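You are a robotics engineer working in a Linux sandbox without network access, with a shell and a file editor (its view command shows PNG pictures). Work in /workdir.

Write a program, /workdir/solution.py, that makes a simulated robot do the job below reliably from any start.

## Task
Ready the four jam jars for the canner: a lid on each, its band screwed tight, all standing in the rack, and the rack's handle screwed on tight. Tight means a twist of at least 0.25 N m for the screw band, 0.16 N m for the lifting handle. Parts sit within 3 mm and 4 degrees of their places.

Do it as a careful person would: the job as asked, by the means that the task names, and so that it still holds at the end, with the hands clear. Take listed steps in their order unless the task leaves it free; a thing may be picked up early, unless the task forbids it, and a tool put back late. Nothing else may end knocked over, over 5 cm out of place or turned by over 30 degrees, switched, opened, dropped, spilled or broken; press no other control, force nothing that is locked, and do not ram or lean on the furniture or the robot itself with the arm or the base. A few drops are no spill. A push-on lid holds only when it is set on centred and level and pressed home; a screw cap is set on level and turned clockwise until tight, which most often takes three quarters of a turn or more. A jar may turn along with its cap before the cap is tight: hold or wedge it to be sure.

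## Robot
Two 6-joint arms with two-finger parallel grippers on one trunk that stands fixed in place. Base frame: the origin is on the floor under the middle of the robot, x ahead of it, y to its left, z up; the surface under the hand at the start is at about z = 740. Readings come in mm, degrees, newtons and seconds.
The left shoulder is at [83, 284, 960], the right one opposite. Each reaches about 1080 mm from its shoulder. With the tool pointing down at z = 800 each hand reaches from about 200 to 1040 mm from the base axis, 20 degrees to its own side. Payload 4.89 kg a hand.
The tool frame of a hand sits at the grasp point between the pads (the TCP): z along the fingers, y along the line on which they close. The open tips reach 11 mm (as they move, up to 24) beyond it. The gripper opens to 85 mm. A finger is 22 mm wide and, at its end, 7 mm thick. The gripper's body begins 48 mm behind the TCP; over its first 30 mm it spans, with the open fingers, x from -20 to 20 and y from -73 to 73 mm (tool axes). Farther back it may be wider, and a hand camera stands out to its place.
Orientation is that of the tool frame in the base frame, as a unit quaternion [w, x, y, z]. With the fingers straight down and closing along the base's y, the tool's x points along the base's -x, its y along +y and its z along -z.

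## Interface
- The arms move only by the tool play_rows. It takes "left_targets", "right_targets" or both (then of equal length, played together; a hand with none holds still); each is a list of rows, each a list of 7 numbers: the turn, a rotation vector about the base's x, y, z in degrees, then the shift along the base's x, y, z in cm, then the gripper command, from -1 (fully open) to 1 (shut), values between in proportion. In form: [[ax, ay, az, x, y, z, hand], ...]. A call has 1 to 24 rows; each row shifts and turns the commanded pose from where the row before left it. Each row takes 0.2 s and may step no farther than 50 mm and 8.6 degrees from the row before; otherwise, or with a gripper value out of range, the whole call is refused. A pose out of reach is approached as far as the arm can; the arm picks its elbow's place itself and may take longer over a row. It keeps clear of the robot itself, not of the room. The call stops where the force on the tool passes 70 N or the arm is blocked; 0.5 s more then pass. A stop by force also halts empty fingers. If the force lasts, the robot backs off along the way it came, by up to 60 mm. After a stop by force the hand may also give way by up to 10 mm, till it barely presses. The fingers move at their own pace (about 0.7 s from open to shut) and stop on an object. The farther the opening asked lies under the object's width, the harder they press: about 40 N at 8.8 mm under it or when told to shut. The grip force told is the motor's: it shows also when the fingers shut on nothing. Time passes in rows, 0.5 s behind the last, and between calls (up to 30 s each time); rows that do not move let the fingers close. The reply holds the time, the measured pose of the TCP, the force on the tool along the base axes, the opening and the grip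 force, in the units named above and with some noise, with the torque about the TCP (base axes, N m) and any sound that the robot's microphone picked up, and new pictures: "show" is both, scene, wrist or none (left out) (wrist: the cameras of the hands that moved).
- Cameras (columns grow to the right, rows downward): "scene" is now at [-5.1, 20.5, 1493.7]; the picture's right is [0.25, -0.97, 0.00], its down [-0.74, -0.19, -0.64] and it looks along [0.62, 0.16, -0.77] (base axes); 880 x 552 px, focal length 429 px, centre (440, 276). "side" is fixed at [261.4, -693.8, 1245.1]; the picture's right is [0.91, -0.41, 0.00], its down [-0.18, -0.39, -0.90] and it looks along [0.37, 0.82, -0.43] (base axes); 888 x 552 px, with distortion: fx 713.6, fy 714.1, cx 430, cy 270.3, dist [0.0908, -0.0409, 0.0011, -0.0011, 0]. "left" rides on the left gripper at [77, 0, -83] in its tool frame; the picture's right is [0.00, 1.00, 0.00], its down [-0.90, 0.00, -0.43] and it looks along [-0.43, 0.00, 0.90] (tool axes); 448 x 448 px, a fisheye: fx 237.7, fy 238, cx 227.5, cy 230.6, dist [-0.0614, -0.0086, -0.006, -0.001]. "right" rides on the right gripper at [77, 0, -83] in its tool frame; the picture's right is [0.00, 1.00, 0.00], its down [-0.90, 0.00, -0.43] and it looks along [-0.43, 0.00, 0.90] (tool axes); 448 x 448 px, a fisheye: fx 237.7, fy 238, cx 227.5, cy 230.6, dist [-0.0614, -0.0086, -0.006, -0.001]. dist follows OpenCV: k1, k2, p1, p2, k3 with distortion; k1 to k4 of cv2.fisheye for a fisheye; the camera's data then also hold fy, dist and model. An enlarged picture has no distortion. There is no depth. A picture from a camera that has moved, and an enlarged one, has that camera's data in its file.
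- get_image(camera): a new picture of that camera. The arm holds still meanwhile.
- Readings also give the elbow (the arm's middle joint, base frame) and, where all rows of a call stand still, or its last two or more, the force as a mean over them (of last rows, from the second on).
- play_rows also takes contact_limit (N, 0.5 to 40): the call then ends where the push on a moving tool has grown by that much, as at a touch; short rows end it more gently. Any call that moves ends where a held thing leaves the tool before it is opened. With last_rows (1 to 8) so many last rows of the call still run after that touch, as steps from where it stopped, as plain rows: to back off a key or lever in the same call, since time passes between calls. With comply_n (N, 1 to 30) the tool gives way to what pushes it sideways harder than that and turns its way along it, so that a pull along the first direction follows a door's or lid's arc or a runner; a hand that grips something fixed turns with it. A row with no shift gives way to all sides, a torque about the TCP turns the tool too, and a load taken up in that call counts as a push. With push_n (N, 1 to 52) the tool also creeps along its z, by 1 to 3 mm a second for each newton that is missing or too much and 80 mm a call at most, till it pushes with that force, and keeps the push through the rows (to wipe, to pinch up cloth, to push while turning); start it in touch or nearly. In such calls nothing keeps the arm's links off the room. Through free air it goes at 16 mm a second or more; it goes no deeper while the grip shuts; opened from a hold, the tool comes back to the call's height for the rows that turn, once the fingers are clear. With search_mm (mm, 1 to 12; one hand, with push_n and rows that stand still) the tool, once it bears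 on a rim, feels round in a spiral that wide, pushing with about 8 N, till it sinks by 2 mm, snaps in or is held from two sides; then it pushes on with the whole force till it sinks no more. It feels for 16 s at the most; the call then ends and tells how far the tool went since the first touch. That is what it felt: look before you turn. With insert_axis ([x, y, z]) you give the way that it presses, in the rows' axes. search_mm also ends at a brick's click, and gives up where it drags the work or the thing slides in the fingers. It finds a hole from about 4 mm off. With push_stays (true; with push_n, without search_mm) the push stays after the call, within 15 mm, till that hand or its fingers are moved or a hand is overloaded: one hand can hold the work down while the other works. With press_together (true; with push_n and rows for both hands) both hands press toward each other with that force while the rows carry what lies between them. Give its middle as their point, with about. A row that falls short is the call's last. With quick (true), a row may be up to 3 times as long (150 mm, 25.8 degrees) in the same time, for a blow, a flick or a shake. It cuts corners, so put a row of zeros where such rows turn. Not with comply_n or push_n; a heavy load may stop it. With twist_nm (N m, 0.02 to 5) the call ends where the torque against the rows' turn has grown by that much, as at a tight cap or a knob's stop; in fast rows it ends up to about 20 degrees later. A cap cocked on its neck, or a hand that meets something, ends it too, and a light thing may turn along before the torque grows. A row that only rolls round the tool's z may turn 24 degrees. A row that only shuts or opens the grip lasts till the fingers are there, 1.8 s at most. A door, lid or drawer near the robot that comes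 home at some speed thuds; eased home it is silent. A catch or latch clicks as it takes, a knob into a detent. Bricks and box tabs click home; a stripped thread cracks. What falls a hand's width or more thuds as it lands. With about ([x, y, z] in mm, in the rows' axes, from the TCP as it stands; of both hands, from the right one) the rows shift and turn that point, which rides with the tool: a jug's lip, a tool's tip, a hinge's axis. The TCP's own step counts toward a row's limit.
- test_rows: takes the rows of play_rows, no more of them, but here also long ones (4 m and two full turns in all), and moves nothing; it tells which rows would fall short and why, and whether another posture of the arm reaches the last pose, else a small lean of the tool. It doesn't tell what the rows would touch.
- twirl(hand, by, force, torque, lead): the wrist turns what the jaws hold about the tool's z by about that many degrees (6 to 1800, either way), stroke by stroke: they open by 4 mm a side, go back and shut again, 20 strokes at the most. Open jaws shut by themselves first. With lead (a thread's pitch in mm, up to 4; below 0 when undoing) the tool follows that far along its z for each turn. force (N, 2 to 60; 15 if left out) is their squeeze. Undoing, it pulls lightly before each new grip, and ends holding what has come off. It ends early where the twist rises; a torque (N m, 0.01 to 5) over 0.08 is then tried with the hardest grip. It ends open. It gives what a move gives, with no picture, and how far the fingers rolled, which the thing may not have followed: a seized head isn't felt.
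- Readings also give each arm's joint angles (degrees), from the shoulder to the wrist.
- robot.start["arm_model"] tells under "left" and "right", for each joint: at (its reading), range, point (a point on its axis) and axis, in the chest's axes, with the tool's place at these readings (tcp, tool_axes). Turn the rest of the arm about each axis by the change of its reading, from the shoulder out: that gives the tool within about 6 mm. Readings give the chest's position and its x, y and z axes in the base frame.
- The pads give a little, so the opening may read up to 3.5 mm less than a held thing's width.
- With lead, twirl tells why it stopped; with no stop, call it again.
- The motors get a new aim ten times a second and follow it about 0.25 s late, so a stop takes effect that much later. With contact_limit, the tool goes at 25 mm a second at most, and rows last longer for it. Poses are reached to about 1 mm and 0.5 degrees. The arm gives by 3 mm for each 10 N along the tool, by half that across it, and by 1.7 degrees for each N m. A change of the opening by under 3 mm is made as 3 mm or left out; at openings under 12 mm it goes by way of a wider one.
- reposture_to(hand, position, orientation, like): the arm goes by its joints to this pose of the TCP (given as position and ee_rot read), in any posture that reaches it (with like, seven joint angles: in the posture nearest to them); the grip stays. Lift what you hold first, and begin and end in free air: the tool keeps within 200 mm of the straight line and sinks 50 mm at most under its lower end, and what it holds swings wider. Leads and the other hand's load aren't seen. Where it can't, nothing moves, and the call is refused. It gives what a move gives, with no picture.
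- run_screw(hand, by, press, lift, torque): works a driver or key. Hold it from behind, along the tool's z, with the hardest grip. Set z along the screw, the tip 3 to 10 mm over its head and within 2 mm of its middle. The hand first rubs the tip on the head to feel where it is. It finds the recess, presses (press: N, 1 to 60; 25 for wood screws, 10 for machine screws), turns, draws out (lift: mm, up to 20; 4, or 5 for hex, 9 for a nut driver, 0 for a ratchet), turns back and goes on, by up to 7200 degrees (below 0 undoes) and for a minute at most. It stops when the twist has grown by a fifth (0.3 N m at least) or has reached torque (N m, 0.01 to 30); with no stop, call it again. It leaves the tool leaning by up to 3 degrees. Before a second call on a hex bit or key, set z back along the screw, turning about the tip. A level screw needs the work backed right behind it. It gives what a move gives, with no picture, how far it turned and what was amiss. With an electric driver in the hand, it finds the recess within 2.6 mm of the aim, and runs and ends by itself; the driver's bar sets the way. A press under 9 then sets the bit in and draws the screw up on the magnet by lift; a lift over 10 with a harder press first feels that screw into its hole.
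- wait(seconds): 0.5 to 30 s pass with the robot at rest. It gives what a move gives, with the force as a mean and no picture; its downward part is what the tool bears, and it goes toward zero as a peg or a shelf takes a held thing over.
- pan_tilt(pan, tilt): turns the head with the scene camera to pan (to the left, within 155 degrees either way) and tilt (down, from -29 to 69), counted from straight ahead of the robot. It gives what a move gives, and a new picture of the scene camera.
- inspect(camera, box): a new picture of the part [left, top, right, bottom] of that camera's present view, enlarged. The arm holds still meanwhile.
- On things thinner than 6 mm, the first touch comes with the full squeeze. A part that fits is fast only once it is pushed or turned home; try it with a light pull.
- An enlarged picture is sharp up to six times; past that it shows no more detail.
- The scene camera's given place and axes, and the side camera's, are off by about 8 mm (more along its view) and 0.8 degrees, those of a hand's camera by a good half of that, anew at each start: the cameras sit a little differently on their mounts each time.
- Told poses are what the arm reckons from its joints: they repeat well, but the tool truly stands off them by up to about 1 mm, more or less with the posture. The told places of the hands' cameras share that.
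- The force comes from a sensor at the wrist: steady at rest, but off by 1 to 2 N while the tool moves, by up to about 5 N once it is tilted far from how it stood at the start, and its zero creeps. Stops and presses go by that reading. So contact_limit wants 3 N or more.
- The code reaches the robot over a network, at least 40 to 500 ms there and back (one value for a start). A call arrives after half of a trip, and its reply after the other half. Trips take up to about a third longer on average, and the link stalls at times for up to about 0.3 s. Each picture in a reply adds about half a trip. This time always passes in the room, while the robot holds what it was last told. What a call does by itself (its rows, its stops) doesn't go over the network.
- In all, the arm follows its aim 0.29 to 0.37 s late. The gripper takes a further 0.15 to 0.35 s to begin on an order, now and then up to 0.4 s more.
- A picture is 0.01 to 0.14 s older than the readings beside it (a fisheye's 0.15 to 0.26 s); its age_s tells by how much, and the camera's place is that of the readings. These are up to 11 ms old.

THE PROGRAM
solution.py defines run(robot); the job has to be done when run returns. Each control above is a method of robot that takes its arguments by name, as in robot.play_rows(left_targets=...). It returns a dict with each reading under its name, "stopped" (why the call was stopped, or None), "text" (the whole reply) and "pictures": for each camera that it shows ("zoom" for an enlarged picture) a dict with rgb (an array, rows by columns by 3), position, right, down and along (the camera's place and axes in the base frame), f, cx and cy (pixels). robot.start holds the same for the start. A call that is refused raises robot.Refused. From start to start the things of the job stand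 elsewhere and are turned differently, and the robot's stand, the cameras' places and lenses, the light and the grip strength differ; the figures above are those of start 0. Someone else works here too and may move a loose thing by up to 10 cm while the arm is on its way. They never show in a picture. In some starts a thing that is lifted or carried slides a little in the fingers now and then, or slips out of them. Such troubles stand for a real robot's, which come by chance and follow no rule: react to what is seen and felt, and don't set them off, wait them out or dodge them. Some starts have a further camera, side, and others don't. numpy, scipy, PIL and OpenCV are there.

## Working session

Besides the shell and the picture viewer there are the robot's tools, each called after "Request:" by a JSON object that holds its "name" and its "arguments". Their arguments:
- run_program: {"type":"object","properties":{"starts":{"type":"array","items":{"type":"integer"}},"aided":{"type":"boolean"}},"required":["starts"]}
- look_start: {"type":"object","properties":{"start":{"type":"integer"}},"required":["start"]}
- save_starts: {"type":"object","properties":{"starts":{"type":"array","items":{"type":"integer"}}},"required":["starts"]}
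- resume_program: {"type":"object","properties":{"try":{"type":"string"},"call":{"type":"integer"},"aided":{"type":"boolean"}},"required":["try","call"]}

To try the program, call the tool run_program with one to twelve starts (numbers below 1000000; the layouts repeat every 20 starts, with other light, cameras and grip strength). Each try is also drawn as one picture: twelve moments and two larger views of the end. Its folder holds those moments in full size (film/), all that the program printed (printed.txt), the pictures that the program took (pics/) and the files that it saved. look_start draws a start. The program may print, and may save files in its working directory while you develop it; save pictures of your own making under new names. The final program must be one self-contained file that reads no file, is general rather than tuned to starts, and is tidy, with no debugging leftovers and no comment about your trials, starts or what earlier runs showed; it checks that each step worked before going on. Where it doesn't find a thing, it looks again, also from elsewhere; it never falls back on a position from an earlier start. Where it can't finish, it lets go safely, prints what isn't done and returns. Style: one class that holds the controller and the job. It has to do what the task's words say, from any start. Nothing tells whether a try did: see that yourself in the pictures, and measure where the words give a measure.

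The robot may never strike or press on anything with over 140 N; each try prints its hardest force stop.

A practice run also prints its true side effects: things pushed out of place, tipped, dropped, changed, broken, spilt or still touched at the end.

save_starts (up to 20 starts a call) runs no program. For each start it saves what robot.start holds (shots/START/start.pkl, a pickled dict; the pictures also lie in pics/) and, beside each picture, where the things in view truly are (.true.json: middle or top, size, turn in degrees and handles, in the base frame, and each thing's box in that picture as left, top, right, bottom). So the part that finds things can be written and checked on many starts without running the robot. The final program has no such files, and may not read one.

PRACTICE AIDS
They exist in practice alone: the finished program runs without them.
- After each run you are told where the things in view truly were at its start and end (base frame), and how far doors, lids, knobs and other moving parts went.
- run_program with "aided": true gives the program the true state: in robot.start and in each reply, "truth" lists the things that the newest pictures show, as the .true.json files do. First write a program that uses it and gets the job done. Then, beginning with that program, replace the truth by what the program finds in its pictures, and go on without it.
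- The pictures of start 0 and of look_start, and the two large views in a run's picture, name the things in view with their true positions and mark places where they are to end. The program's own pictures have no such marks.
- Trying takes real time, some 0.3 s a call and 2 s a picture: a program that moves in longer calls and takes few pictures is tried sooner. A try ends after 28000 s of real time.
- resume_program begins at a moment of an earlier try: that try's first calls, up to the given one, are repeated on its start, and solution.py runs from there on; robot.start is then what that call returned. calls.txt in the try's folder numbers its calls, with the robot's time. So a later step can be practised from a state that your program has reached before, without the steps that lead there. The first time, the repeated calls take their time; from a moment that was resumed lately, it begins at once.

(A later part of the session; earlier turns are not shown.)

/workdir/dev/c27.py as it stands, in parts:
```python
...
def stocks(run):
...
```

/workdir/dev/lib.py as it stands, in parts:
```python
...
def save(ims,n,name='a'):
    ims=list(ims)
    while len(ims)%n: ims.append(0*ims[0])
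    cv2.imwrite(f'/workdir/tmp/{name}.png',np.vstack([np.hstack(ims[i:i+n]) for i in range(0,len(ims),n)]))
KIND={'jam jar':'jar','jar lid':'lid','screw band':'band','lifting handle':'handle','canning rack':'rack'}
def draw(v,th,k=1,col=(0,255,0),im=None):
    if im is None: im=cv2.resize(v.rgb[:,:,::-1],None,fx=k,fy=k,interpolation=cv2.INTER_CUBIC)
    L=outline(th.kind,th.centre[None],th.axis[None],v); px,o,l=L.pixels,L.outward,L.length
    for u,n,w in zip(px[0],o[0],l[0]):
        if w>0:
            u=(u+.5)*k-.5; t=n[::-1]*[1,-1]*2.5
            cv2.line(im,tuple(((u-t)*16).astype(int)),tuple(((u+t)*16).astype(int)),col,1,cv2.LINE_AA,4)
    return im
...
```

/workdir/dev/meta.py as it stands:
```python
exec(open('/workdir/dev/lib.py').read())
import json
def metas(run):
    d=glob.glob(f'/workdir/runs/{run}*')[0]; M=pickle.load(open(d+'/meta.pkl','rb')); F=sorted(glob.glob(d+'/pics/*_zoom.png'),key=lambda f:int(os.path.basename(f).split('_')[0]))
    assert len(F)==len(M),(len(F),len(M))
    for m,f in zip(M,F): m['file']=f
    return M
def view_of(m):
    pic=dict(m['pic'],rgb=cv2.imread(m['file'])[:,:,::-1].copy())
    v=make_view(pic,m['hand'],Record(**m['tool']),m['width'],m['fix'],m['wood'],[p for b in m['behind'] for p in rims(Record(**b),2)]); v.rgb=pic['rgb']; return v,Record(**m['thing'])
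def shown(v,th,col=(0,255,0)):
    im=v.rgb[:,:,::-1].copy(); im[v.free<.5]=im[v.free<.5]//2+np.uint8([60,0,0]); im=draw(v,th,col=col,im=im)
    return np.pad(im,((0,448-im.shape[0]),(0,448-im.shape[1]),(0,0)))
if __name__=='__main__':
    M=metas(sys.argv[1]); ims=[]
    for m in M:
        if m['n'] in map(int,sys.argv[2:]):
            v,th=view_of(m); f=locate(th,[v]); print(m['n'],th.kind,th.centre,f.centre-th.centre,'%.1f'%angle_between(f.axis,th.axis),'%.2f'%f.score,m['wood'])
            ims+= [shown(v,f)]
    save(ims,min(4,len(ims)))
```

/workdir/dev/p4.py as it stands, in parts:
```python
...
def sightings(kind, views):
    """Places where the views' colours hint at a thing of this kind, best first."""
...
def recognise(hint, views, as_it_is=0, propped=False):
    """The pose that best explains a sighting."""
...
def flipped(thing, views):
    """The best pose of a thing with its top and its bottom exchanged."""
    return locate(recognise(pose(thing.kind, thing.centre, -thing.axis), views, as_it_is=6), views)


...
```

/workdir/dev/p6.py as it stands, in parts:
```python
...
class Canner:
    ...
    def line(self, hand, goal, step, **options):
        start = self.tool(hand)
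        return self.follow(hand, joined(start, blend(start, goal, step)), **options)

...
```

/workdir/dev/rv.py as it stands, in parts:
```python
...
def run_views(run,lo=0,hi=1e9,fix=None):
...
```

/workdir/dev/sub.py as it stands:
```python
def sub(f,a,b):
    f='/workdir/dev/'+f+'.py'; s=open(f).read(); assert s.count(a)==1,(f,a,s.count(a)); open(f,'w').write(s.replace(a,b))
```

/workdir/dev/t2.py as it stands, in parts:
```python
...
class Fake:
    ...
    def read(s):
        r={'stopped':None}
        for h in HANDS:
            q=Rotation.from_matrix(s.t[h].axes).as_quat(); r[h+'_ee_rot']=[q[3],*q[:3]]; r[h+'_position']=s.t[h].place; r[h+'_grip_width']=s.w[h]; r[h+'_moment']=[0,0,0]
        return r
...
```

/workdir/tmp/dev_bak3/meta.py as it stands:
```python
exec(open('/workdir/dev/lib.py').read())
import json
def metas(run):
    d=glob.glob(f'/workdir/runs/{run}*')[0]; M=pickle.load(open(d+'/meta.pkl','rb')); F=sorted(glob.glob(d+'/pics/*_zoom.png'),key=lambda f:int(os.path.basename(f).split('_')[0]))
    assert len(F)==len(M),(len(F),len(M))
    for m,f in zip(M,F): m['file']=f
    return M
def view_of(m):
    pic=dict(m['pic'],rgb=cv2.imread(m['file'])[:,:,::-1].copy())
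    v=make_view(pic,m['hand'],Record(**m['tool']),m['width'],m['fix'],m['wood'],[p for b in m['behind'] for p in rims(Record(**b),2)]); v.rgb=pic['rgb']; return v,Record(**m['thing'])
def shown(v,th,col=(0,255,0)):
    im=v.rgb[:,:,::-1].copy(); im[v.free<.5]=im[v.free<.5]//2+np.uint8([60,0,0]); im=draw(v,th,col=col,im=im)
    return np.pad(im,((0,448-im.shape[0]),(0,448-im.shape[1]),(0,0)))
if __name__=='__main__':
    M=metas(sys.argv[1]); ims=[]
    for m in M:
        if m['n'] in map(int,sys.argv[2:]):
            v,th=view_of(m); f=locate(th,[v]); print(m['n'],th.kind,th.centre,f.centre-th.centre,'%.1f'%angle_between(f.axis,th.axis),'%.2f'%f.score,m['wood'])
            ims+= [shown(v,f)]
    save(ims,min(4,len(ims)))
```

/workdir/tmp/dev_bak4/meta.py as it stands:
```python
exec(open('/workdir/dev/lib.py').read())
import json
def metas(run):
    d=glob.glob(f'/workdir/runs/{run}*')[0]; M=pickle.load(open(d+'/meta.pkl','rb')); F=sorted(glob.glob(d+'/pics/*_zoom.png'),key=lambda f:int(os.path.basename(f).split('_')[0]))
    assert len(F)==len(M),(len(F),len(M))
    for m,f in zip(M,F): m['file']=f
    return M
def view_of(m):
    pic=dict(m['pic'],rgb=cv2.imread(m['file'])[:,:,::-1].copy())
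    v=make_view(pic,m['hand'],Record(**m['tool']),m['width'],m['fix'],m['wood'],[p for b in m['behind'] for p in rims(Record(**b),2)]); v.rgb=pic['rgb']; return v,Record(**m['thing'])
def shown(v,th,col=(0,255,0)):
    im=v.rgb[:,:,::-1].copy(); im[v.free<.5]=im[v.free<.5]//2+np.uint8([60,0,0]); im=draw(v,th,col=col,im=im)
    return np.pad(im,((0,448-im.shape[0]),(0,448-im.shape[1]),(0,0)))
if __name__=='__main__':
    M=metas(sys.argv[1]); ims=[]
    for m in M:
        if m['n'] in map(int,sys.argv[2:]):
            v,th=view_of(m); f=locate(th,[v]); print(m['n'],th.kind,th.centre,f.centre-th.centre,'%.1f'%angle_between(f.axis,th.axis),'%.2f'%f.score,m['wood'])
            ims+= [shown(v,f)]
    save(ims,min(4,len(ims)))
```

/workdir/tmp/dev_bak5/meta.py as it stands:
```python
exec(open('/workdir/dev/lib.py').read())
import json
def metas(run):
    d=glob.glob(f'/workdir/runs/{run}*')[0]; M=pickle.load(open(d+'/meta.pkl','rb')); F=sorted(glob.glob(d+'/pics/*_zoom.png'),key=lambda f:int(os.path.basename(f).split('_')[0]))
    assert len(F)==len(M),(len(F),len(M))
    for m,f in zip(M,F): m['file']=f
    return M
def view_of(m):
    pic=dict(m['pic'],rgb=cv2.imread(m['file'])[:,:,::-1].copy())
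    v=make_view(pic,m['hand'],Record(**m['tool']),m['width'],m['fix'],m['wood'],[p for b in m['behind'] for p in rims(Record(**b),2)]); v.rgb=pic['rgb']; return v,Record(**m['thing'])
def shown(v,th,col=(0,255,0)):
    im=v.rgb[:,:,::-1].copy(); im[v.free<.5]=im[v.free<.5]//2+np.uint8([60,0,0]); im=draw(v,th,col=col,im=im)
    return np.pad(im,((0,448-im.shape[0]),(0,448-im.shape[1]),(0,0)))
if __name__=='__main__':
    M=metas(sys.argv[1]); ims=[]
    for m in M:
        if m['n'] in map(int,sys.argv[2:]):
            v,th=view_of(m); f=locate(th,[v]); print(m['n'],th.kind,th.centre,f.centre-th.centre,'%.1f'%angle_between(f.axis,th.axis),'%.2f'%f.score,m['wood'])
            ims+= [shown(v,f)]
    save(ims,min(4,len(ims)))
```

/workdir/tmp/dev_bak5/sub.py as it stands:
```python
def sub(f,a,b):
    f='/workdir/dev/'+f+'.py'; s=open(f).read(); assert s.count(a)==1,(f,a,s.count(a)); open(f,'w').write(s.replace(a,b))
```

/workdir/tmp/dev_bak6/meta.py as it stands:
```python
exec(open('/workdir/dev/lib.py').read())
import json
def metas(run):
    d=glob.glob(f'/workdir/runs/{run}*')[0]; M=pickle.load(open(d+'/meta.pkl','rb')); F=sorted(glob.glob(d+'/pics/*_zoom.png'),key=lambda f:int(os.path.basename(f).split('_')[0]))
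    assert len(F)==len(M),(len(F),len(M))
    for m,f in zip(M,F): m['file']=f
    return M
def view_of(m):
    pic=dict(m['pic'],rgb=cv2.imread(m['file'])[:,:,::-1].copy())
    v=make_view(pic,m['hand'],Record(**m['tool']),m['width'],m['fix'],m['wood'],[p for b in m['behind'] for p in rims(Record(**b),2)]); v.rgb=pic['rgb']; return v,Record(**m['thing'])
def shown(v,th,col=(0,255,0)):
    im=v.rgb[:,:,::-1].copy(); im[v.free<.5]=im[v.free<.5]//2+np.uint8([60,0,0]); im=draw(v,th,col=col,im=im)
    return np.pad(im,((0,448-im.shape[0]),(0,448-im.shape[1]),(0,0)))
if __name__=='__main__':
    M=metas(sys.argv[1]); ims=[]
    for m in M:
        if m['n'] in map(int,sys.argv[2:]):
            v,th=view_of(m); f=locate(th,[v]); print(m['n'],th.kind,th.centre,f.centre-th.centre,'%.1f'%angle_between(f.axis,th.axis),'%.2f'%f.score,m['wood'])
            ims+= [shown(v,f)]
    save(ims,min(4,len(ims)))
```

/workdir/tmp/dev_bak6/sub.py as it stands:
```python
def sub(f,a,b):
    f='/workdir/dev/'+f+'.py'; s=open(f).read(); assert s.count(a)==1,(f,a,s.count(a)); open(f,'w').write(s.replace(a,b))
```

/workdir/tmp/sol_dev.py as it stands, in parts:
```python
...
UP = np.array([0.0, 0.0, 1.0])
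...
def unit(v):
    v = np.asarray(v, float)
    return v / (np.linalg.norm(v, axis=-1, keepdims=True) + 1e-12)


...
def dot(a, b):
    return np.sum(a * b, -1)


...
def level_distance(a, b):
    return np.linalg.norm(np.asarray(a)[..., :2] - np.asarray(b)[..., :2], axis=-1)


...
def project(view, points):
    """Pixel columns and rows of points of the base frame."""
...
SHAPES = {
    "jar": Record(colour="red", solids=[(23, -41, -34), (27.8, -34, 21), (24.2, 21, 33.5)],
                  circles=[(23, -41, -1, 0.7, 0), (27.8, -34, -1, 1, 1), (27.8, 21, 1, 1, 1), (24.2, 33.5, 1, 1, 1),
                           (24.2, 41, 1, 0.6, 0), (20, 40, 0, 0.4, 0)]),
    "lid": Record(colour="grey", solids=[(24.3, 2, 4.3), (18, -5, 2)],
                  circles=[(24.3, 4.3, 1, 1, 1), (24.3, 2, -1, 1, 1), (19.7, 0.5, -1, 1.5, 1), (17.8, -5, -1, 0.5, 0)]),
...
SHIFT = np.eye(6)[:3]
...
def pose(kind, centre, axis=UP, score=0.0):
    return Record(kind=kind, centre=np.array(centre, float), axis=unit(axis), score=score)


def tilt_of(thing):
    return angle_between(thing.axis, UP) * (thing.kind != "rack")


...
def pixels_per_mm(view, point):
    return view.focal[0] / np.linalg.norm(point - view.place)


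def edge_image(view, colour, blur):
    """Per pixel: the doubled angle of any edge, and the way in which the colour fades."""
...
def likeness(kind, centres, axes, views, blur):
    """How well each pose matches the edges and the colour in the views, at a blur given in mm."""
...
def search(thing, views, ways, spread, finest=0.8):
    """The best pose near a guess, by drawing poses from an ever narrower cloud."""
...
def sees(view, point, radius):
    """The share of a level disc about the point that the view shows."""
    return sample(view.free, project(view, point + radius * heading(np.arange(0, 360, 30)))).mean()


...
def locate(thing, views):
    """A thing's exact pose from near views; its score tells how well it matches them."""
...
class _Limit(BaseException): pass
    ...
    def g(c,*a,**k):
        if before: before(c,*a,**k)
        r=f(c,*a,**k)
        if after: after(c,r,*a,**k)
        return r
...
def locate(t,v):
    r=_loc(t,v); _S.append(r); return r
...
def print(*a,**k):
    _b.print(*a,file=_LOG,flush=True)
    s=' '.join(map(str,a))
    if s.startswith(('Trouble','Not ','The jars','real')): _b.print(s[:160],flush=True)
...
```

```bash
cd /workdir; cat > /tmp/e.py <<'E'
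import sys; sys.path.insert(0,'dev')
from sub import sub
sub('p3','''# (0 for a hole), how much they count, and whether the thing's colour ends there.''','''# (0 for a hole), how much they count, and whether the thing's colour ends (1) or begins (-1) there.''')
sub('p3','''    "band": Record(colour="gold"''','''    "lid from below": Record(colour="red", solids=[(24.3, 1.2, 3.9), (18.4, -4.1, 1.2)],
                             circles=[(24.3, 3.9, 1, 0.5, 0), (24.9, 1.2, -1, 1, 1), (20, -2, -1, 1.5, -1),
                                      (18.4, -4.1, -1, 0.7, 0)]),
    "band": Record(colour="gold"''')
sub('p3','''    if kind == "rack":
        points, tangents, normals, length, painted = rack_outline''','''    if kind == "lid" and dot(axes[0], unit(view.place - centres[0])) < -0.3:
        kind = "lid from below"
    if kind == "rack":
        points, tangents, normals, length, painted = rack_outline''')
sub('p3','''    return Record(points=points, pixels=pixels, outward=outward, painted=painted,
''','''    return Record(points=points, pixels=pixels, outward=outward, painted=painted, colour=SHAPES[kind].colour,
''')
sub('p3','edge_image(view, SHAPES[kind].colour, blur','edge_image(view, line.colour, blur')
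E
python3 /tmp/e.py; cat > dev/c40.py <<'E'
import sys; sys.path.insert(0,'/workdir/dev')
from meta import *
for run in sys.argv[1:]:
    M=metas(run)
    for m in M:
        th=Record(**m['thing'])
        if th.kind=='lid' and m['width']>60 and m['n']>72:
            Ts=[t for t in m['truth'] if KIND.get(t['name'])=='lid']
            if not Ts: continue
            T=min(Ts,key=lambda t:level_distance(th.centre,t['centre']))
            if level_distance(th.centre,T['centre'])>12: continue
            v=view_of(m)[0]; f=locate(th,[v]); g=flipped(f,[v])
            print(run[-3:],m['n'],'true z',T['centre'][2],'t',T['tilt'],'| t%.0f s%.2f'%(tilt_of(f),f.score),f.centre-T['centre'],'| flip t%.0f s%.2f'%(tilt_of(g),g.score),'  <<<' if g.score>f.score-.15 else '',flush=True)
E
(python3 dev/c40.py 028_start263 028_start260 028_start265 > tmp/o1.txt &  python3 dev/c40.py 028_start269 028_start270 028_start277 026_start250 > tmp/o2.txt; wait); cat tmp/o1.txt tmp/o2.txt
```

```text
263 121 true z 766.0 t 0 | t0 s1.36 [ 0.55  0.69 -0.  ] | flip t145 s0.38 
263 123 true z 766.0 t 0 | t0 s1.34 [ 0.21  0.59 -0.  ] | flip t147 s0.45 
263 141 true z 822.0 t 0 | t0 s1.41 [-0.36  0.32  0.26] | flip t180 s0.67 
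263 257 true z 766.0 t 0 | t0 s1.35 [-0.    0.47 -0.  ] | flip t130 s0.44 
263 259 true z 766.0 t 0 | t0 s1.33 [-0.1   0.47 -0.  ] | flip t147 s0.43 
263 296 true z 766.0 t 0 | t0 s1.39 [-0.11 -0.2  -0.  ] | flip t145 s0.36 
263 298 true z 766.0 t 0 | t0 s1.37 [-0.1  -0.21 -0.  ] | flip t147 s0.39 
263 339 true z 766.0 t 0 | t0 s1.38 [-0.59  0.15 -0.  ] | flip t146 s0.35 
263 341 true z 766.0 t 0 | t0 s1.36 [-0.59 -0.06 -0.  ] | flip t146 s0.40 
263 381 true z 763.0 t 35 | t33 s1.29 [1.24 0.67 0.3 ] | flip t103 s0.48 
263 383 true z 763.0 t 35 | t33 s1.17 [-0.21 -0.68  1.35] | flip t109 s0.50 
263 400 true z 822.0 t 0 | t0 s1.43 [-0.22  0.34  0.19] | flip t180 s0.69 
263 541 true z 754.0 t 180 | t180 s1.73 [ 1.01 -1.92 -0.7 ] | flip t0 s0.83 
263 543 true z 754.0 t 180 | t180 s1.74 [ 0.43 -2.12 -0.7 ] | flip t0 s0.80 
263 580 true z 754.0 t 180 | t180 s1.75 [-0.63 -1.79 -0.7 ] | flip t0 s0.80 
263 582 true z 754.0 t 180 | t180 s1.74 [-1.37 -1.5  -0.7 ] | flip t0 s0.79 
263 620 true z 754.0 t 180 | t180 s1.74 [ 0.35 -1.86 -0.7 ] | flip t0 s1.00 
263 622 true z 754.0 t 180 | t180 s1.74 [-0.44 -2.08 -0.7 ] | flip t0 s0.81 
263 660 true z 754.0 t 180 | t180 s1.76 [-0.62 -1.72 -0.7 ] | flip t0 s0.80 
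263 662 true z 754.0 t 180 | t180 s1.75 [-1.33 -1.47 -0.7 ] | flip t0 s0.77 
263 699 true z 754.0 t 180 | t180 s1.74 [ 0.06 -1.19 -0.7 ] | flip t9 s0.91 
263 701 true z 754.0 t 180 | t180 s1.74 [-0.6  -1.77 -0.7 ] | flip t0 s0.79 
263 738 true z 754.0 t 180 | t180 s1.65 [ 1.27  1.6  -0.7 ] | flip t9 s0.86 
263 740 true z 754.0 t 180 | t180 s1.63 [ 0.79  1.67 -0.7 ] | flip t8 s0.78 
263 774 true z 745.0 t 0 | t0 s1.42 [ 0.6   0.85 -0.  ] | flip t154 s0.47 
263 776 true z 745.0 t 0 | t0 s1.43 [ 0.54  0.6  -0.  ] | flip t147 s0.47 
263 793 true z 822.0 t 0 | t0 s1.41 [ 0.25 -0.63  1.52] | flip t180 s0.66 
263 986 true z 754.0 t 180 | t180 s1.77 [ 1.31  0.02 -0.7 ] | flip t12 s0.84 
263 988 true z 754.0 t 180 | t180 s1.75 [ 1.48 -0.36 -0.7 ] | flip t12 s0.82 
263 990 true z 754.0 t 180 | t180 s1.77 [ 1.55 -0.14 -0.7 ] | flip t0 s0.77 
263 992 true z 754.0 t 180 | t180 s1.74 [ 1.25  0.19 -0.7 ] | flip t11 s0.83 
263 1031 true z 754.0 t 180 | t180 s1.71 [ 0.46  0.47 -0.7 ] | flip t0 s0.82 
263 1033 true z 754.0 t 180 | t180 s1.73 [-0.03  0.37 -0.7 ] | flip t0 s0.75 
263 1065 true z 745.0 t 0 | t0 s1.41 [ 0.95 -0.56 -0.  ] | flip t128 s0.50 
263 1067 true z 745.0 t 0 | t0 s1.41 [ 0.91 -0.48 -0.  ] | flip t128 s0.51 
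263 1087 true z 822.0 t 0 | t0 s1.40 [ 0.25 -0.23  1.66] | flip t180 s0.69 
260 80 true z 766.0 t 0 | t0 s1.35 [ 0.08 -0.5  -0.  ] | flip t140 s0.40 
260 82 true z 766.0 t 0 | t0 s1.31 [ 0.08 -0.37 -0.  ] | flip t137 s0.45 
260 122 true z 766.0 t 0 | t0 s1.40 [ 0.8  -0.16 -0.  ] | flip t180 s0.30 
260 124 true z 766.0 t 0 | t0 s1.39 [ 0.46 -0.55 -0.  ] | flip t148 s0.40 
260 144 true z 822.0 t 0 | t0 s1.43 [-0.27  0.05 -0.46] | flip t180 s0.61 
260 301 true z 766.0 t 0 | t0 s1.34 [ 0.04 -0.49 -0.  ] | flip t180 s0.30 
260 303 true z 766.0 t 0 | t0 s1.36 [ 0.2  -0.19 -0.  ] | flip t144 s0.36 
260 305 true z 766.0 t 0 | t0 s1.39 [ 0.25 -0.28 -0.  ] | flip t144 s0.36 
260 345 true z 766.0 t 0 | t0 s1.32 [ 0.19 -0.49 -0.  ] | flip t143 s0.41 
260 347 true z 766.0 t 0 | t0 s1.28 [-0.18 -0.11 -0.  ] | flip t155 s0.41 
260 366 true z 822.0 t 0 | t0 s1.45 [ 0.49 -0.69 -0.12] | flip t180 s0.61 
260 569 true z 766.0 t 0 | t0 s1.31 [ 0.32 -0.37 -0.  ] | flip t180 s0.32 
260 571 true z 766.0 t 0 | t0 s1.35 [ 0.44 -0.37 -0.  ] | flip t130 s0.42 
260 591 true z 822.0 t 0 | t0 s1.45 [ 0.41 -0.4   0.13] | flip t180 s0.65 
260 745 true z 753.0 t 31 | t36 s1.32 [ 0.01 -0.9  -0.12] | flip t122 s0.40 
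260 747 true z 753.0 t 31 | t31 s1.43 [ 0.18 -1.38  0.09] | flip t141 s0.47 
260 766 true z 822.0 t 0 | t0 s1.45 [ 0.51 -0.6   0.05] | flip t145 s0.65 
260 768 true z 822.0 t 0 | t0 s1.45 [ 0.81 -0.9  -1.7 ] | flip t180 s0.62 
265 81 true z 766.0 t 0 | t0 s1.26 [ 0.13 -0.27 -0.  ] | flip t140 s0.41 
265 83 true z 766.0 t 0 | t0 s1.33 [ 0.13 -0.13 -0.  ] | flip t159 s0.45 
265 122 true z 766.0 t 0 | t0 s1.35 [-0.31 -0.23 -0.  ] | flip t147 s0.35 
265 124 true z 766.0 t 0 | t0 s1.38 [-0.35 -0.06 -0.  ] | flip t130 s0.50 
265 144 true z 822.0 t 0 | t0 s1.35 [-0.31 -0.37 -0.61] | flip t180 s0.61 
269 123 true z 766.0 t 0 | t0 s1.37 [ 0.31 -0.57 -0.  ] | flip t135 s0.34 
269 125 true z 766.0 t 0 | t0 s1.41 [-1.05 -0.86 -0.  ] | flip t131 s0.42 
269 127 true z 766.0 t 0 | t0 s1.40 [ 0.48 -0.61 -0.  ] | flip t134 s0.42 
269 141 true z 822.0 t 0 | t0 s1.43 [ 0.61 -0.04 -0.1 ] | flip t180 s0.68 
269 318 true z 766.0 t 0 | t0 s1.37 [-0.02 -0.17 -0.  ] | flip t127 s0.44 
269 320 true z 766.0 t 0 | t0 s1.36 [-1.66 -0.89 -0.  ] | flip t143 s0.44 
269 361 true z 763.0 t 34 | t32 s1.37 [ 0.28 -0.67 -1.27] | flip t180 s0.38 
269 363 true z 763.0 t 34 | t33 s1.35 [ 1.12 -1.73 -0.35] | flip t144 s0.44 
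269 380 true z 822.0 t 0 | t0 s1.43 [ 0.1  -0.45 -0.74] | flip t180 s0.62 
269 581 true z 766.0 t 0 | t0 s1.31 [ 0.35 -0.25 -0.  ] | flip t143 s0.38 
269 583 true z 766.0 t 0 | t0 s1.31 [ 1.5   1.11 -0.  ] | flip t150 s0.43 
269 623 true z 766.0 t 0 | t0 s1.33 [ 0.87 -0.12 -0.  ] | flip t144 s0.41 
269 625 true z 766.0 t 0 | t0 s1.27 [-0.67  1.23 -0.  ] | flip t132 s0.42 
269 643 true z 822.0 t 0 | t0 s1.43 [ 0.76 -0.21 -0.3 ] | flip t180 s0.60 
269 750 true z 754.0 t 0 | t0 s1.33 [ 0.95 -1.31 -0.  ] | flip t133 s0.46 
269 752 true z 754.0 t 0 | t0 s1.34 [ 2.29  0.05 -0.  ] | flip t180 s0.40 
269 755 true z 754.0 t 0 | t0 s1.34 [ 0.48 -1.46 -0.  ] | flip t180 s0.37 
269 772 true z 745.0 t 0 | t0 s1.45 [ 0.55 -0.48 -0.  ] | flip t145 s0.49 
269 774 true z 745.0 t 0 | t0 s1.44 [ 0.64 -0.43 -0.  ] | flip t150 s0.48 
269 792 true z 822.0 t 0 | t0 s1.42 [ 0.41 -0.42  0.81] | flip t180 s0.68 
270 78 true z 766.0 t 0 | t0 s1.38 [ 0.35  0.28 -0.  ] | flip t180 s0.31 
270 80 true z 766.0 t 0 | t0 s1.37 [ 0.38 -0.03 -0.  ] | flip t132 s0.41 
270 96 true z 822.0 t 0 | t0 s1.41 [-0.13 -0.66  0.57] | flip t180 s0.65 
270 246 true z 766.0 t 0 | t0 s1.36 [ 0.47  0.01 -0.  ] | flip t147 s0.36 
270 248 true z 766.0 t 0 | t0 s1.35 [ 0.12 -0.15 -0.  ] | flip t180 s0.33 
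270 288 true z 766.0 t 0 | t0 s1.36 [ 0.07 -0.37 -0.  ] | flip t135 s0.40 
270 290 true z 766.0 t 0 | t0 s1.39 [ 0.34 -0.19 -0.  ] | flip t143 s0.45 
270 327 true z 766.0 t 0 | t0 s1.33 [ 0.16 -0.04 -0.  ] | flip t139 s0.35 
270 329 true z 766.0 t 0 | t0 s1.33 [ 0.18  0.   -0.  ] | flip t140 s0.40 
270 347 true z 822.0 t 0 | t0 s1.40 [ 0.18 -0.22  0.52] | flip t180 s0.65 
270 455 true z 745.0 t 0 | t0 s1.45 [ 0.41  0.31 -0.  ] | flip t135 s0.45 
270 457 true z 745.0 t 0 | t0 s1.43 [ 0.04 -0.04 -0.  ] | flip t133 s0.47 
270 494 true z 745.0 t 0 | t0 s1.45 [ 0.92  0.43 -0.  ] | flip t137 s0.45 
270 496 true z 745.0 t 0 | t0 s1.43 [ 0.33  0.34 -0.  ] | flip t130 s0.50 
270 514 true z 822.0 t 0 | t0 s1.39 [ 0.67 -0.55  0.65] | flip t180 s0.53 
270 714 true z 745.0 t 180 | t180 s1.75 [ 0.57 -0.11 -0.7 ] | flip t0 s0.74 
270 716 true z 745.0 t 180 | t180 s1.74 [ 1.12 -0.01 -0.7 ] | flip t12 s0.79 
270 719 true z 745.0 t 180 | t180 s1.73 [ 0.86  1.02 -0.7 ] | flip t11 s0.89 
270 721 true z 745.0 t 180 | t180 s1.71 [ 1.24  0.86 -0.7 ] | flip t0 s0.81 
270 752 true z 745.0 t 0 | t0 s1.40 [-0.53  0.23 -0.  ] | flip t132 s0.47 
270 754 true z 745.0 t 0 | t0 s1.40 [ 0.02  0.43 -0.  ] | flip t134 s0.46 
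270 795 true z 745.0 t 0 | t0 s1.40 [ 0.38  0.18 -0.  ] | flip t140 s0.43 
270 797 true z 745.0 t 0 | t0 s1.44 [ 0.49 -0.14 -0.  ] | flip t134 s0.56 
270 815 true z 822.0 t 0 | t0 s1.42 [-0.43  0.12  1.12] | flip t180 s0.67 
277 97 true z 766.0 t 0 | t0 s1.20 [ 0.22 -0.36 -0.  ] | flip t137 s0.32 
277 99 true z 766.0 t 0 | t0 s1.26 [ 0.28 -0.65 -0.  ] | flip t135 s0.40 
277 119 true z 822.0 t 0 | t0 s1.40 [-0.15 -0.32  0.48] | flip t180 s0.64 
277 221 true z 766.0 t 0 | t0 s1.23 [ 0.74 -0.25 -0.  ] | flip t136 s0.32 
277 223 true z 766.0 t 0 | t0 s1.26 [ 0.44 -0.29 -0.  ] | flip t131 s0.42 
277 262 true z 766.0 t 0 | t0 s1.38 [ 0.28 -0.09 -0.  ] | flip t136 s0.33 
277 264 true z 766.0 t 0 | t0 s1.37 [ 0.44 -0.13 -0.  ] | flip t146 s0.39 
277 280 true z 822.0 t 0 | t0 s1.41 [ 0.66  0.63 -0.71] | flip t180 s0.63 
277 453 true z 766.0 t 0 | t0 s1.28 [ 0.9  -0.01 -0.  ] | flip t133 s0.40 
277 455 true z 766.0 t 0 | t0 s1.23 [ 0.93 -0.02 -0.  ] | flip t180 s0.34 
277 496 true z 763.0 t 33 | t30 s1.31 [ 0.78  0.04 -2.09] | flip t180 s0.42 
277 498 true z 763.0 t 33 | t31 s1.19 [ 0.92  0.03 -2.03] | flip t144 s0.44 
277 518 true z 822.0 t 0 | t0 s1.40 [-0.15  0.87 -0.79] | flip t180 s0.62 
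250 77 true z 766.0 t 0 | t0 s1.33 [ 0.25  0.09 -0.  ] | flip t138 s0.35 
250 79 true z 766.0 t 0 | t0 s1.37 [-0.09  0.28 -0.  ] | flip t131 s0.42 
250 96 true z 822.0 t 0 | t0 s1.42 [ 0.19 -0.27  0.55] | flip t180 s0.67 
250 220 true z 766.0 t 0 | t0 s1.31 [ 0.18  0.25 -0.  ] | flip t137 s0.38 
250 222 true z 766.0 t 0 | t0 s1.36 [ 0.27  0.31 -0.  ] | flip t180 s0.33 
250 242 true z 822.0 t 0 | t0 s1.43 [-0.76 -0.19 -0.01] | flip t180 s0.67 
250 350 true z 766.0 t 0 | t0 s1.36 [ 0.21  0.1  -0.  ] | flip t134 s0.40 
250 352 true z 766.0 t 0 | t0 s1.35 [ 0.27  0.29 -0.  ] | flip t136 s0.44 
250 368 true z 822.0 t 0 | t0 s1.43 [-0.24 -0.4   0.33] | flip t180 s0.64 
250 470 true z 766.0 t 0 | t0 s1.36 [ 0.13 -0.18 -0.  ] | flip t134 s0.38 
250 472 true z 766.0 t 0 | t0 s1.37 [-0.23 -0.07 -0.  ] | flip t131 s0.43 
250 508 true z 766.0 t 0 | t0 s1.25 [ 0.48  0.5  -0.  ] | flip t154 s0.40 
250 510 true z 766.0 t 0 | t0 s1.25 [ 0.22  0.48 -0.  ] | flip t138 s0.38 
250 547 true z 763.0 t 32 | t29 s0.99 [-0.26 -0.53 -1.36] | flip t180 s0.30 
250 549 true z 763.0 t 32 | t28 s0.85 [-0.02 -0.67 -1.2 ] | flip t160 s0.38 
250 577 true z 763.0 t 32 | t29 s0.98 [ 0.16 -0.5  -1.79] | flip t180 s0.30 
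250 579 true z 763.0 t 32 | t31 s0.86 [-0.14 -0.21 -0.32] | flip t160 s0.38 
250 607 true z 763.0 t 32 | t29 s0.97 [ 0.12 -0.7  -1.84] | flip t180 s0.30 
250 609 true z 763.0 t 32 | t28 s0.86 [-0.07 -0.64 -1.2 ] | flip t160 s0.38 
250 637 true z 763.0 t 32 | t29 s0.98 [ 0.04 -0.79 -1.47] | flip t180 s0.30 
250 639 true z 763.0 t 32 | t28 s0.85 [-0.04 -0.53 -1.26] | flip t160 s0.38 
250 667 true z 763.0 t 32 | t29 s0.99 [ 0.45 -0.75 -1.71] | flip t180 s0.30 
250 669 true z 763.0 t 32 | t31 s0.87 [ 0.21 -0.31 -0.64] | flip t160 s0.38 
250 697 true z 763.0 t 32 | t29 s0.96 [ 0.12 -0.88 -1.17] | flip t180 s0.30 
250 699 true z 763.0 t 32 | t31 s0.87 [ 0.24 -0.18 -0.6 ] | flip t160 s0.38 
250 727 true z 763.0 t 32 | t29 s0.98 [ 0.08 -0.73 -1.77] | flip t180 s0.30 
250 729 true z 763.0 t 32 | t31 s0.86 [ 0.01 -0.3  -0.73] | flip t160 s0.38 
250 757 true z 763.0 t 32 | t29 s0.98 [ 0.35 -0.64 -1.26] | flip t180 s0.30 
250 759 true z 763.0 t 32 | t31 s0.86 [ 0.3  -0.29 -0.39] | flip t160 s0.38 
250 787 true z 763.0 t 32 | t29 s0.97 [ 0.22 -0.61 -1.53] | flip t180 s0.30 
250 789 true z 763.0 t 32 | t31 s0.85 [ 0.15 -0.21 -0.7 ] | flip t160 s0.38 
250 817 true z 763.0 t 32 | t29 s0.98 [-0.04 -0.69 -1.14] | flip t180 s0.29 
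250 819 true z 763.0 t 32 | t31 s0.87 [ 0.2  -0.45 -0.38] | flip t160 s0.38 
250 847 true z 763.0 t 32 | t29 s0.97 [ 0.31 -0.7  -1.96] | flip t180 s0.29 
250 849 true z 763.0 t 32 | t28 s0.85 [-0.03 -0.78 -1.38] | flip t160 s0.38 
250 877 true z 763.0 t 32 | t29 s0.98 [ 0.   -0.75 -1.49] | flip t180 s0.30 
250 879 true z 763.0 t 32 | t31 s0.86 [ 0.18 -0.09 -0.78] | flip t160 s0.39 
```

```bash
cd /workdir; cat > dev/c39.py <<'E'
exec(open('/workdir/dev/c38.py').read().split("old=SHAPES")[0])
from scipy.optimize import minimize
K='lid from below'
def sh(x): return Record(colour='red',solids=[(24.2,x[3],x[1]),(min(x[6],18.5),x[7],x[3])],circles=[(x[0],x[1],1,.5,0),(x[2],x[3],-1,1,1),(x[4],x[5],-1,1.5,-1),(x[6],x[7],-1,.7,0)])
def f(x):
    SHAPES[K]=sh(x); tot=0
    for run,n,v,th,T in cases:
        c=np.array(T['centre'])-[0,0,.7]; d=np.array([[a,b,0] for a in np.arange(-1.5,1.6,.3) for b in np.arange(-1.5,1.6,.3)])
        s=likeness('lid',c+d,-UP+0*d,[v],.5)-.05*(d**2).sum(1); tot+=s.max()
    return -tot/len(cases)
for x0 in ([24.3,3.9,24.9,1.2,20,-2,18.4,-4.1],[24.3,2,24.4,-1.5,19.6,-4,18,-6.5]):
    r=minimize(f,x0,method='Powell',options=dict(maxfev=260,xtol=.1,ftol=.003)); print(r.x,r.fun)
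    SHAPES[K]=sh(r.x); out=[]
    for run,n,v,th,T in cases:
        s=search(pose('lid',T['centre'],-UP),[v],SHIFT,4,.5); g=locate(th,[v]); u=unit((v.place-s.centre)*[1,1,0])
        out.append([(s.centre-T['centre'])@u,s.centre[2]-T['centre'][2],s.score,(g.centre-T['centre'])@u,g.centre[2]-T['centre'][2]])
    out=np.array(out); print(out.mean(0).round(2),out.std(0).round(2))
E
time python3 dev/c39.py
```

```text
22
[24.17  0.88 24.75 -1.04 19.92 -4.   20.18 -3.64] -1.7869607942418717
[-0.32 -1.02  1.81 -0.35 -0.7 ] [0.37 0.61 0.03 0.47 0.  ]
[24.28  0.97 24.74 -1.   19.98 -3.99 18.   -6.5 ] -1.7028247431392385
[-0.34 -1.01  1.73 -0.35 -0.7 ] [0.4  0.63 0.03 0.45 0.  ]
real	1m8.951s
user	1m4.102s
sys	0m0.335s
```

```bash
cd /workdir; cat > /tmp/e.py <<'E'
import sys; sys.path.insert(0,'dev')
from sub import sub
sub('p3','''solids=[(24.3, 1.2, 3.9), (18.4, -4.1, 1.2)],
                             circles=[(24.3, 3.9, 1, 0.5, 0), (24.9, 1.2, -1, 1, 1), (20, -2, -1, 1.5, -1),
                                      (18.4, -4.1, -1, 0.7, 0)]),''','''solids=[(24.2, -1, 1), (18, -6.5, -1)],
                             circles=[(24.2, 1, 1, 0.5, 0), (24.7, -1, -1, 1, 1), (20, -4, -1, 1.2, -1),
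                                      (18, -6.5, -1, 0.5, 0)]),''')
E
python3 /tmp/e.py; python3 dev/c40.py 028_start263 028_start270 | grep "t 180"; cat dev/c27.py; cat dev/rv.py; sed -n 1,400p runs/028_start270/log.txt | grep -n -A16 "stock" | tail -75
```

```text
263 541 true z 754.0 t 180 | t180 s1.64 [ 0.43 -0.73 -0.7 ] | flip t0 s0.80 
263 543 true z 754.0 t 180 | t180 s1.63 [ 0.46 -0.77 -0.7 ] | flip t0 s0.76 
263 580 true z 754.0 t 180 | t180 s1.65 [-0.3  -0.68 -0.7 ] | flip t0 s0.80 
263 582 true z 754.0 t 180 | t180 s1.65 [-0.48 -0.62 -0.7 ] | flip t0 s0.78 
263 620 true z 754.0 t 180 | t180 s1.64 [-0.09 -0.75 -0.7 ] | flip t0 s0.80 
263 622 true z 754.0 t 180 | t180 s1.63 [-0.25 -0.84 -0.7 ] | flip t0 s0.80 
263 660 true z 754.0 t 180 | t180 s1.65 [-0.28 -0.67 -0.7 ] | flip t0 s0.80 
263 662 true z 754.0 t 180 | t180 s1.65 [-0.44 -0.67 -0.7 ] | flip t0 s0.77 
263 699 true z 754.0 t 180 | t180 s1.65 [-0.28 -0.07 -0.7 ] | flip t0 s0.79 
263 701 true z 754.0 t 180 | t180 s1.63 [-0.31 -0.53 -0.7 ] | flip t0 s0.79 
263 738 true z 754.0 t 180 | t180 s1.59 [ 0.13  0.56 -0.7 ] | flip t9 s0.86 
263 740 true z 754.0 t 180 | t180 s1.58 [ 0.16  0.26 -0.7 ] | flip t8 s0.79 
263 986 true z 754.0 t 180 | t180 s1.68 [ 0.34 -0.36 -0.7 ] | flip t11 s0.84 
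263 988 true z 754.0 t 180 | t180 s1.66 [ 0.33 -0.31 -0.7 ] | flip t12 s0.83 
263 990 true z 754.0 t 180 | t180 s1.67 [ 0.65 -0.33 -0.7 ] | flip t0 s0.77 
263 992 true z 754.0 t 180 | t180 s1.65 [ 0.49 -0.57 -0.7 ] | flip t12 s0.83 
263 1031 true z 754.0 t 180 | t180 s1.64 [-0.31 -0.35 -0.7 ] | flip t0 s0.80 
263 1033 true z 754.0 t 180 | t180 s1.65 [-0.19 -0.65 -0.7 ] | flip t0 s0.74 
270 714 true z 745.0 t 180 | t180 s1.64 [ 0.    0.67 -0.7 ] | flip t0 s0.78 
270 716 true z 745.0 t 180 | t180 s1.62 [ 0.19  0.52 -0.7 ] | flip t0 s0.71 
270 719 true z 745.0 t 180 | t180 s1.63 [ 0.33  0.27 -0.7 ] | flip t11 s0.92 
270 721 true z 745.0 t 180 | t180 s1.62 [ 0.19  0.4  -0.7 ] | flip t0 s0.81 
import sys,re; sys.path.insert(0,'/workdir/dev')
from rv import *
def stocks(run):
    L=open(glob.glob(f'/workdir/runs/{run}*')[0]+'/log.txt').read().split('\n'); fix={}; out=[]
    for i,l in enumerate(L):
        m=re.search(r'calib (\w+) (.*)',l)
        if m: fix[m[1]]=eval(m[2])
        m=re.search(r'#(\d+) stock',l)
        if m:
            T=[]
            for k in L[i+1:]:
                q=re.match(r'     (\w+)\[(.*)\] t(\d+) s(.*)',k)
                if not q: break
                T.append(pose(q[1],[float(x) for x in q[2].split()],UP,float(q[4]))); T[-1].t=int(q[3])
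            out.append((int(m[1]),T))
    return fix,out
if __name__=='__main__':
  for run in sys.argv[1:]:
    fix,S=stocks(run)
    for n,T in S[1:2]:
        V=run_views(run,n-27,n,fix); o=[]
        for t in T:
            if t.kind in JARS and t.t<20:
                c=t.centre+(48 if t.kind=='closed' else 41)*UP
                o.append('%s %.2f'%(t.kind,vote(V,'gold',c+23.5*heading(np.arange(0,360,20))).mean()))
        print(run,n,len(V),o)
import sys; sys.path.insert(0,'/workdir/dev')
from meta import *
def run_views(run,lo=0,hi=1e9,fix=None):
    d=glob.glob(f'/workdir/runs/{run}*')[0]; C=pickle.load(open(d+'/calls.pkl','rb'))['calls']
    F=sorted((f for f in glob.glob(d+'/pics/*.png') if f.endswith(('left.png','right.png'))),key=lambda f:int(os.path.basename(f).split('_')[0]))
    G=[i for i,c in enumerate(C) if c[0]=='get_image']; F=F[len(F)-len(G):]; V=[]; rd={}; k=0
    for i,(ctl,a,r) in enumerate(C):
        rd.update(r)
        if ctl=='get_image':
            f=F[k]; k+=1; h=a['camera']; assert f.endswith(h+'.png')
            if lo<=i+1<=hi:
                pic=json.load(open(f[:-4]+'.json')); pic['rgb']=cv2.imread(f)[:,:,::-1].copy()
                v=make_view(pic,h,tool_of(rd,h),rd[h+'_grip_width'],np.zeros(6) if fix is None else np.array(fix[h])); v.rgb=pic['rgb']; v.n=i+1; V.append(v)
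    return V
--
237:1152 #628 stock missing [] 
238-     band[646.8 569.2 759.1] t2 s1.74
239-     closed[445.1  61.1 788.6] t3 s1.45
240-     lid[340.7   6.8 742.4] t174 s1.24
241-     jar[731.  205.3 768.9] t88 s1.20
242-     closed[507.9 124.2 790.5] t6 s1.17
243-     rack[441.1 125.2 740. ] t0 s1.10
244-     handle[593.8 -59.7 807.1] t0 s1.00
245-     closed[676.2  68.5 780.7] t1 s1.86
246-1152 #628 TO_RACK 
247-1174 #633   look l closed[675.9  67.  781. ] t0 s1.64 d [-0.3 -1.5  0.3] n3  ERR[-0.1  0.  -0. ]/t0
248-1182 #636   grip l w 56.7 tilt 0 off [-0.2  0.3  0.2] F [-0.6, -0.1, 0.1]
249-1182 #637   ref [ 0.9 -0.7 -2.2] 0.6deg s1.30  TRUE[-0.1 -0.3  0. ]/t0
250-1187 #640 DROPPED closed at [676.2  67.2 880.5]
251-1187 #640 RAISED RuntimeError [('step', 1680), ('to_rack', 1615), ('bring', 1475), ('_f', 1851), ('_drop', 1862)] ['closed[675.8  67.1 781. ] t0 s1.70', 'closed[675.9  67.  781. ] t0 s1.64', 'closed[675.9  67.  781. ] t0 s1.64']
252-Trouble: test drop of the closed
253:1233 #668 stock missing [] 
254-     band[646.6 569.  758.8] t1 s1.76
255-     closed[445.5  59.5 789.1] t4 s1.48
256-     closed[507.3 124.5 790.2] t5 s1.27
257-     lid[341.4   6.3 743.5] t174 s1.25
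258-     jar[730.9 205.4 769.1] t88 s1.21
259-     rack[440.4 123.6 740. ] t0 s1.16
260-     handle[593.7 -59.8 807.6] t0 s1.00
261-     closed[675.6  69.  780.8] t1 s1.84
262-1233 #668 TO_RACK 
263-1257 #673   look l closed[676.   67.1 781. ] t0 s1.64 d [ 0.4 -1.9  0.2] n3  ERR[ 0.  -0.9 -0. ]/t0
264-1269 #680   grip l w 56.7 tilt 0 off [ 0.5 -0.   0.1] F [-0.6, 0.5, -0.4]
265-1269 #681   ref [ 0.9 -0.6 -1.9] 0.7deg s1.27  TRUE[0. 0. 0.]/t0
266-1275 #684   look l rack[441.5 124.7 740. ] t0 s1.36 d [1.1 1.1 0. ] n1  ERR[ 0.5 -0.3  0. ]/t0
267-1275 #685   load l closed slide [-0.3  0.   0.2] 0.4deg s1.27/1.31  ['1.31']  TRUE[-0.3 -0.3 -0.1]/t0
268-1283 #689   lower l closed 0.0 F [-0.2, 0.0, -2.7] touch
269-1288 #693   look l closed[439.6 188.3 789. ] t0 s1.67 d [ 0.5  0.  -0. ] n1  ERR[-0.4 -0.7 -0. ]/t0
--
296:1457 #792 stock missing [] 
297-     band[646.8 569.1 758.7] t3 s1.77
298-     jar[675.   65.6 778.5] t1 s1.53
299-     closed[444.8  61.1 788.1] t3 s1.44
300-     closed[439.6 185.2 792.1] t4 s1.36
301-     closed[507.  125.  789.9] t4 s1.27
302-     rack[440.9 124.2 740. ] t0 s1.03
303-     handle[593.8 -59.6 807.4] t0 s0.98
304-     lid[ 311.2 -153.7  745. ] t4 s1.44
305-1457 #792 PUT_ON lid
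306-1475 #797   look l lid[ 311.4 -154.   745. ] t0 s1.40 d [ 0.3 -0.3 -0. ] n3  ERR[ 0.4  0.  -0. ]/t0
307-1485 #804   grip l w 48.4 tilt 0 off [0.4 0.6 0.1] F [-0.7, -0.1, 0.0]
308-1485 #805   ref [-0.5 -0.7  0.3] 1.1deg s0.94  TRUE[ 0.9  0.  -0. ]/t1
309-1493 #808   look l jar[674.2  64.4 781. ] t0 s1.53 d [-0.9 -1.1  2.5] n1  ERR[-0.8 -0.6 -0. ]/t0
310-1493 #809   load l lid slide [ 0.1  0.  -0. ] 0.7deg s0.94/0.79  ['0.79']  TRUE[ 0.3 -0.2 -0.1]/t0
311-1497 #811   lower l lid 0.3 F [0.0, 0.4, 0.3] touch
312-1501 #815   look l lid[673.6  64.1 823.1] t0 s1.42 d [-0.6 -0.3  1.1] n1  ERR[-0.4  0.1  1.1]/t0
--
379:1737 #970 stock missing [] 
380-     closed[446.9  59.  789.2] t5 s1.43
381-     closed[439.8 185.7 791.8] t3 s1.34
382-     closed[507.1 125.4 789.7] t3 s1.23
383-     rack[441.2 125.9 740. ] t0 s0.95
384-     closed[ 669.3 -617.7  772.6] t46 s0.75
385-     handle[589.8 -57.2 807.4] t0 s0.98
386-Trouble: can't multiply sequence by non-int of type 'numpy.bool'
387:1789 #996 stock missing [] 
388-     closed[445.6  60.1 789. ] t3 s1.40
389-     closed[440.4 186.2 791.9] t3 s1.34
390-     closed[507.2 125.1 790. ] t4 s1.25
391-     handle[590.1 -57.1 807.8] t0 s0.96
392-     rack[440.7 123.1 740. ] t0 s0.98
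393-     closed[ 668.9 -617.3  771.4] t46 s0.77
394-Trouble: can't multiply sequence by non-int of type 'numpy.bool'
395:1839 #1022 stock missing [] 
396-     closed[445.3  60.6 788.8] t3 s1.41
397-     closed[440.2 186.2 791.8] t3 s1.33
398-     closed[508.  124.3 790.4] t6 s1.17
399-     handle[590.  -57.2 807.8] t0 s0.97
400-     rack[441.3 126.  740. ] t0 s0.95
```

```bash
cd /workdir; sed -n 362,386p runs/028_start270/log.txt | cut -c1-200; cat > dev/c41.py <<'E'
import sys; sys.path.insert(0,'/workdir/dev')
from c27 import *
run=sys.argv[1]; n=int(sys.argv[2]); P=np.array(eval(sys.argv[3]),float); kind=sys.argv[4]
fix,S=stocks(run); V=run_views(run,n-27,n,fix)
H=sightings(kind,V); print([(h.centre,round(h.score,2)) for h in H[:12]])
f=recognise(pose(kind,P),V); print(f.centre,tilt_of(f),f.score)
f=recognise(pose(kind,P),V,as_it_is=3); print(f.centre,tilt_of(f),f.score)
w=[sees(v,P,40)**2*pixels_per_mm(v,P) for v in V]; ims=[]
for i in np.argsort(w)[::-1][:6]:
    v=V[i]; im=draw(v,f,3); u=(project(v,P)*3).astype(int); im=np.pad(im,((200,200),(200,200),(0,0))); ims.append(im[u[1]:u[1]+400,u[0]:u[0]+400])
save(ims,3)
E
python3 dev/c41.py 028_start270 970 "[377,123,789]" closed
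```

```text
1630 #901     turn -1 roll 121 M 0.55 p [674.4  64.9 819.1] F [-3.5, 1.2, 9.6] 
1634 #905   look r band[674.6  63.8 819.9] t0 s1.67 d [ 0.3 -0.2 -0.1] n1  ERR[ 0.6 -0.2 -0.1]/t0
1638 #907 TO_RACK 
1647 #910   look l closed[674.3  63.9 781. ] t0 s1.66 d [-0.2  0.2  0. ] n1  ERR[ 0.3 -0.1 -0. ]/t0
1657 #917   grip l w 56.7 tilt 0 off [0.4 0.1 0.2] F [-0.2, 0.3, -0.4]
1657 #918   ref [ 1.1 -0.8 -1.8] 0.6deg s1.28  TRUE[ 0.3 -0.3 -0. ]/t0
1663 #921   look l rack[441.4 124.9 740. ] t0 s1.11 d [0.5 0.7 0. ] n1  ERR[ 0.4 -0.1  0. ]/t0
1663 #922   load l closed slide [-0.2  0.1  0.1] 0.2deg s1.28/1.38  ['1.38']  TRUE[ 0.9 -0.  -0.4]/t0
1672 #926   lower l closed 0.4 F [-0.2, 0.0, -3.0] touch
1676 #930   look l closed[377.1 122.7 789. ] t0 s1.61 d [-0.7  0.2 -0. ] n1  ERR[ 0.1 -0.3 -0. ]/t0
1676 #930 FIT_HANDLE 
1684 #935   look r handle[593.4 -60.2 810.5] t0 s0.81 d [-0.4 -0.6  3.1] n3  ERR[ 0.4 -0.2  0.5]/t0
1694 #942   grip r w 31.6 tilt 0 off [-0.9  0.5 -0.1] F [-1.1, 0.9, -0.6]
1694 #943   ref [-0.1 -0.5 -0.1] 0.2deg s0.58  TRUE[ 0.1 -0.2 -0.5]/t0
1696 #944    STOP stopped in row 5 (right hand): the held thing left the tool; the commanded pose is now the measured one
1696 #944 RAISED RuntimeError [('step', 1690), ('fit_handle', 1648), ('bring', 1475), ('_f', 1848), ('fetch', 1368), ('line', 1053), ('_fo', 1868), ('follow', 1049), ('play', 1039)] ['handle[593.5 -60
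Trouble: the handle slipped out of the right hand
1737 #970 stock missing [] 
     closed[446.9  59.  789.2] t5 s1.43
     closed[439.8 185.7 791.8] t3 s1.34
     closed[507.1 125.4 789.7] t3 s1.23
     rack[441.2 125.9 740. ] t0 s0.95
     closed[ 669.3 -617.7  772.6] t46 s0.75
     handle[589.8 -57.2 807.4] t0 s0.98
Trouble: can't multiply sequence by non-int of type 'numpy.bool'
[(array([444.,  58., 780.]), np.float32(0.78)), (array([512., 126., 780.]), np.float32(0.72)), (array([ 668., -630.,  780.]), np.float32(0.6)), (array([444., 194., 780.]), np.float32(0.49)), (array([368., 122., 780.]), np.float32(0.47)), (array([ 848., -110.,  780.]), np.float32(0.41)), (array([1204.,   14.,  780.]), np.float32(0.32)), (array([ 984., -350.,  780.]), np.float32(0.31)), (array([864., 266., 780.]), np.float32(0.3)), (array([876.,  26., 780.]), np.float32(0.28)), (array([816.,  26., 780.]), np.float32(0.27)), (array([ 996., -670.,  780.]), np.float32(0.27))]
[375.28 121.7  786.39] 7.544969707692272 0.6321281532196995
[375.48 121.62 786.7 ] 7.551578663162826 0.6311713426729936
```

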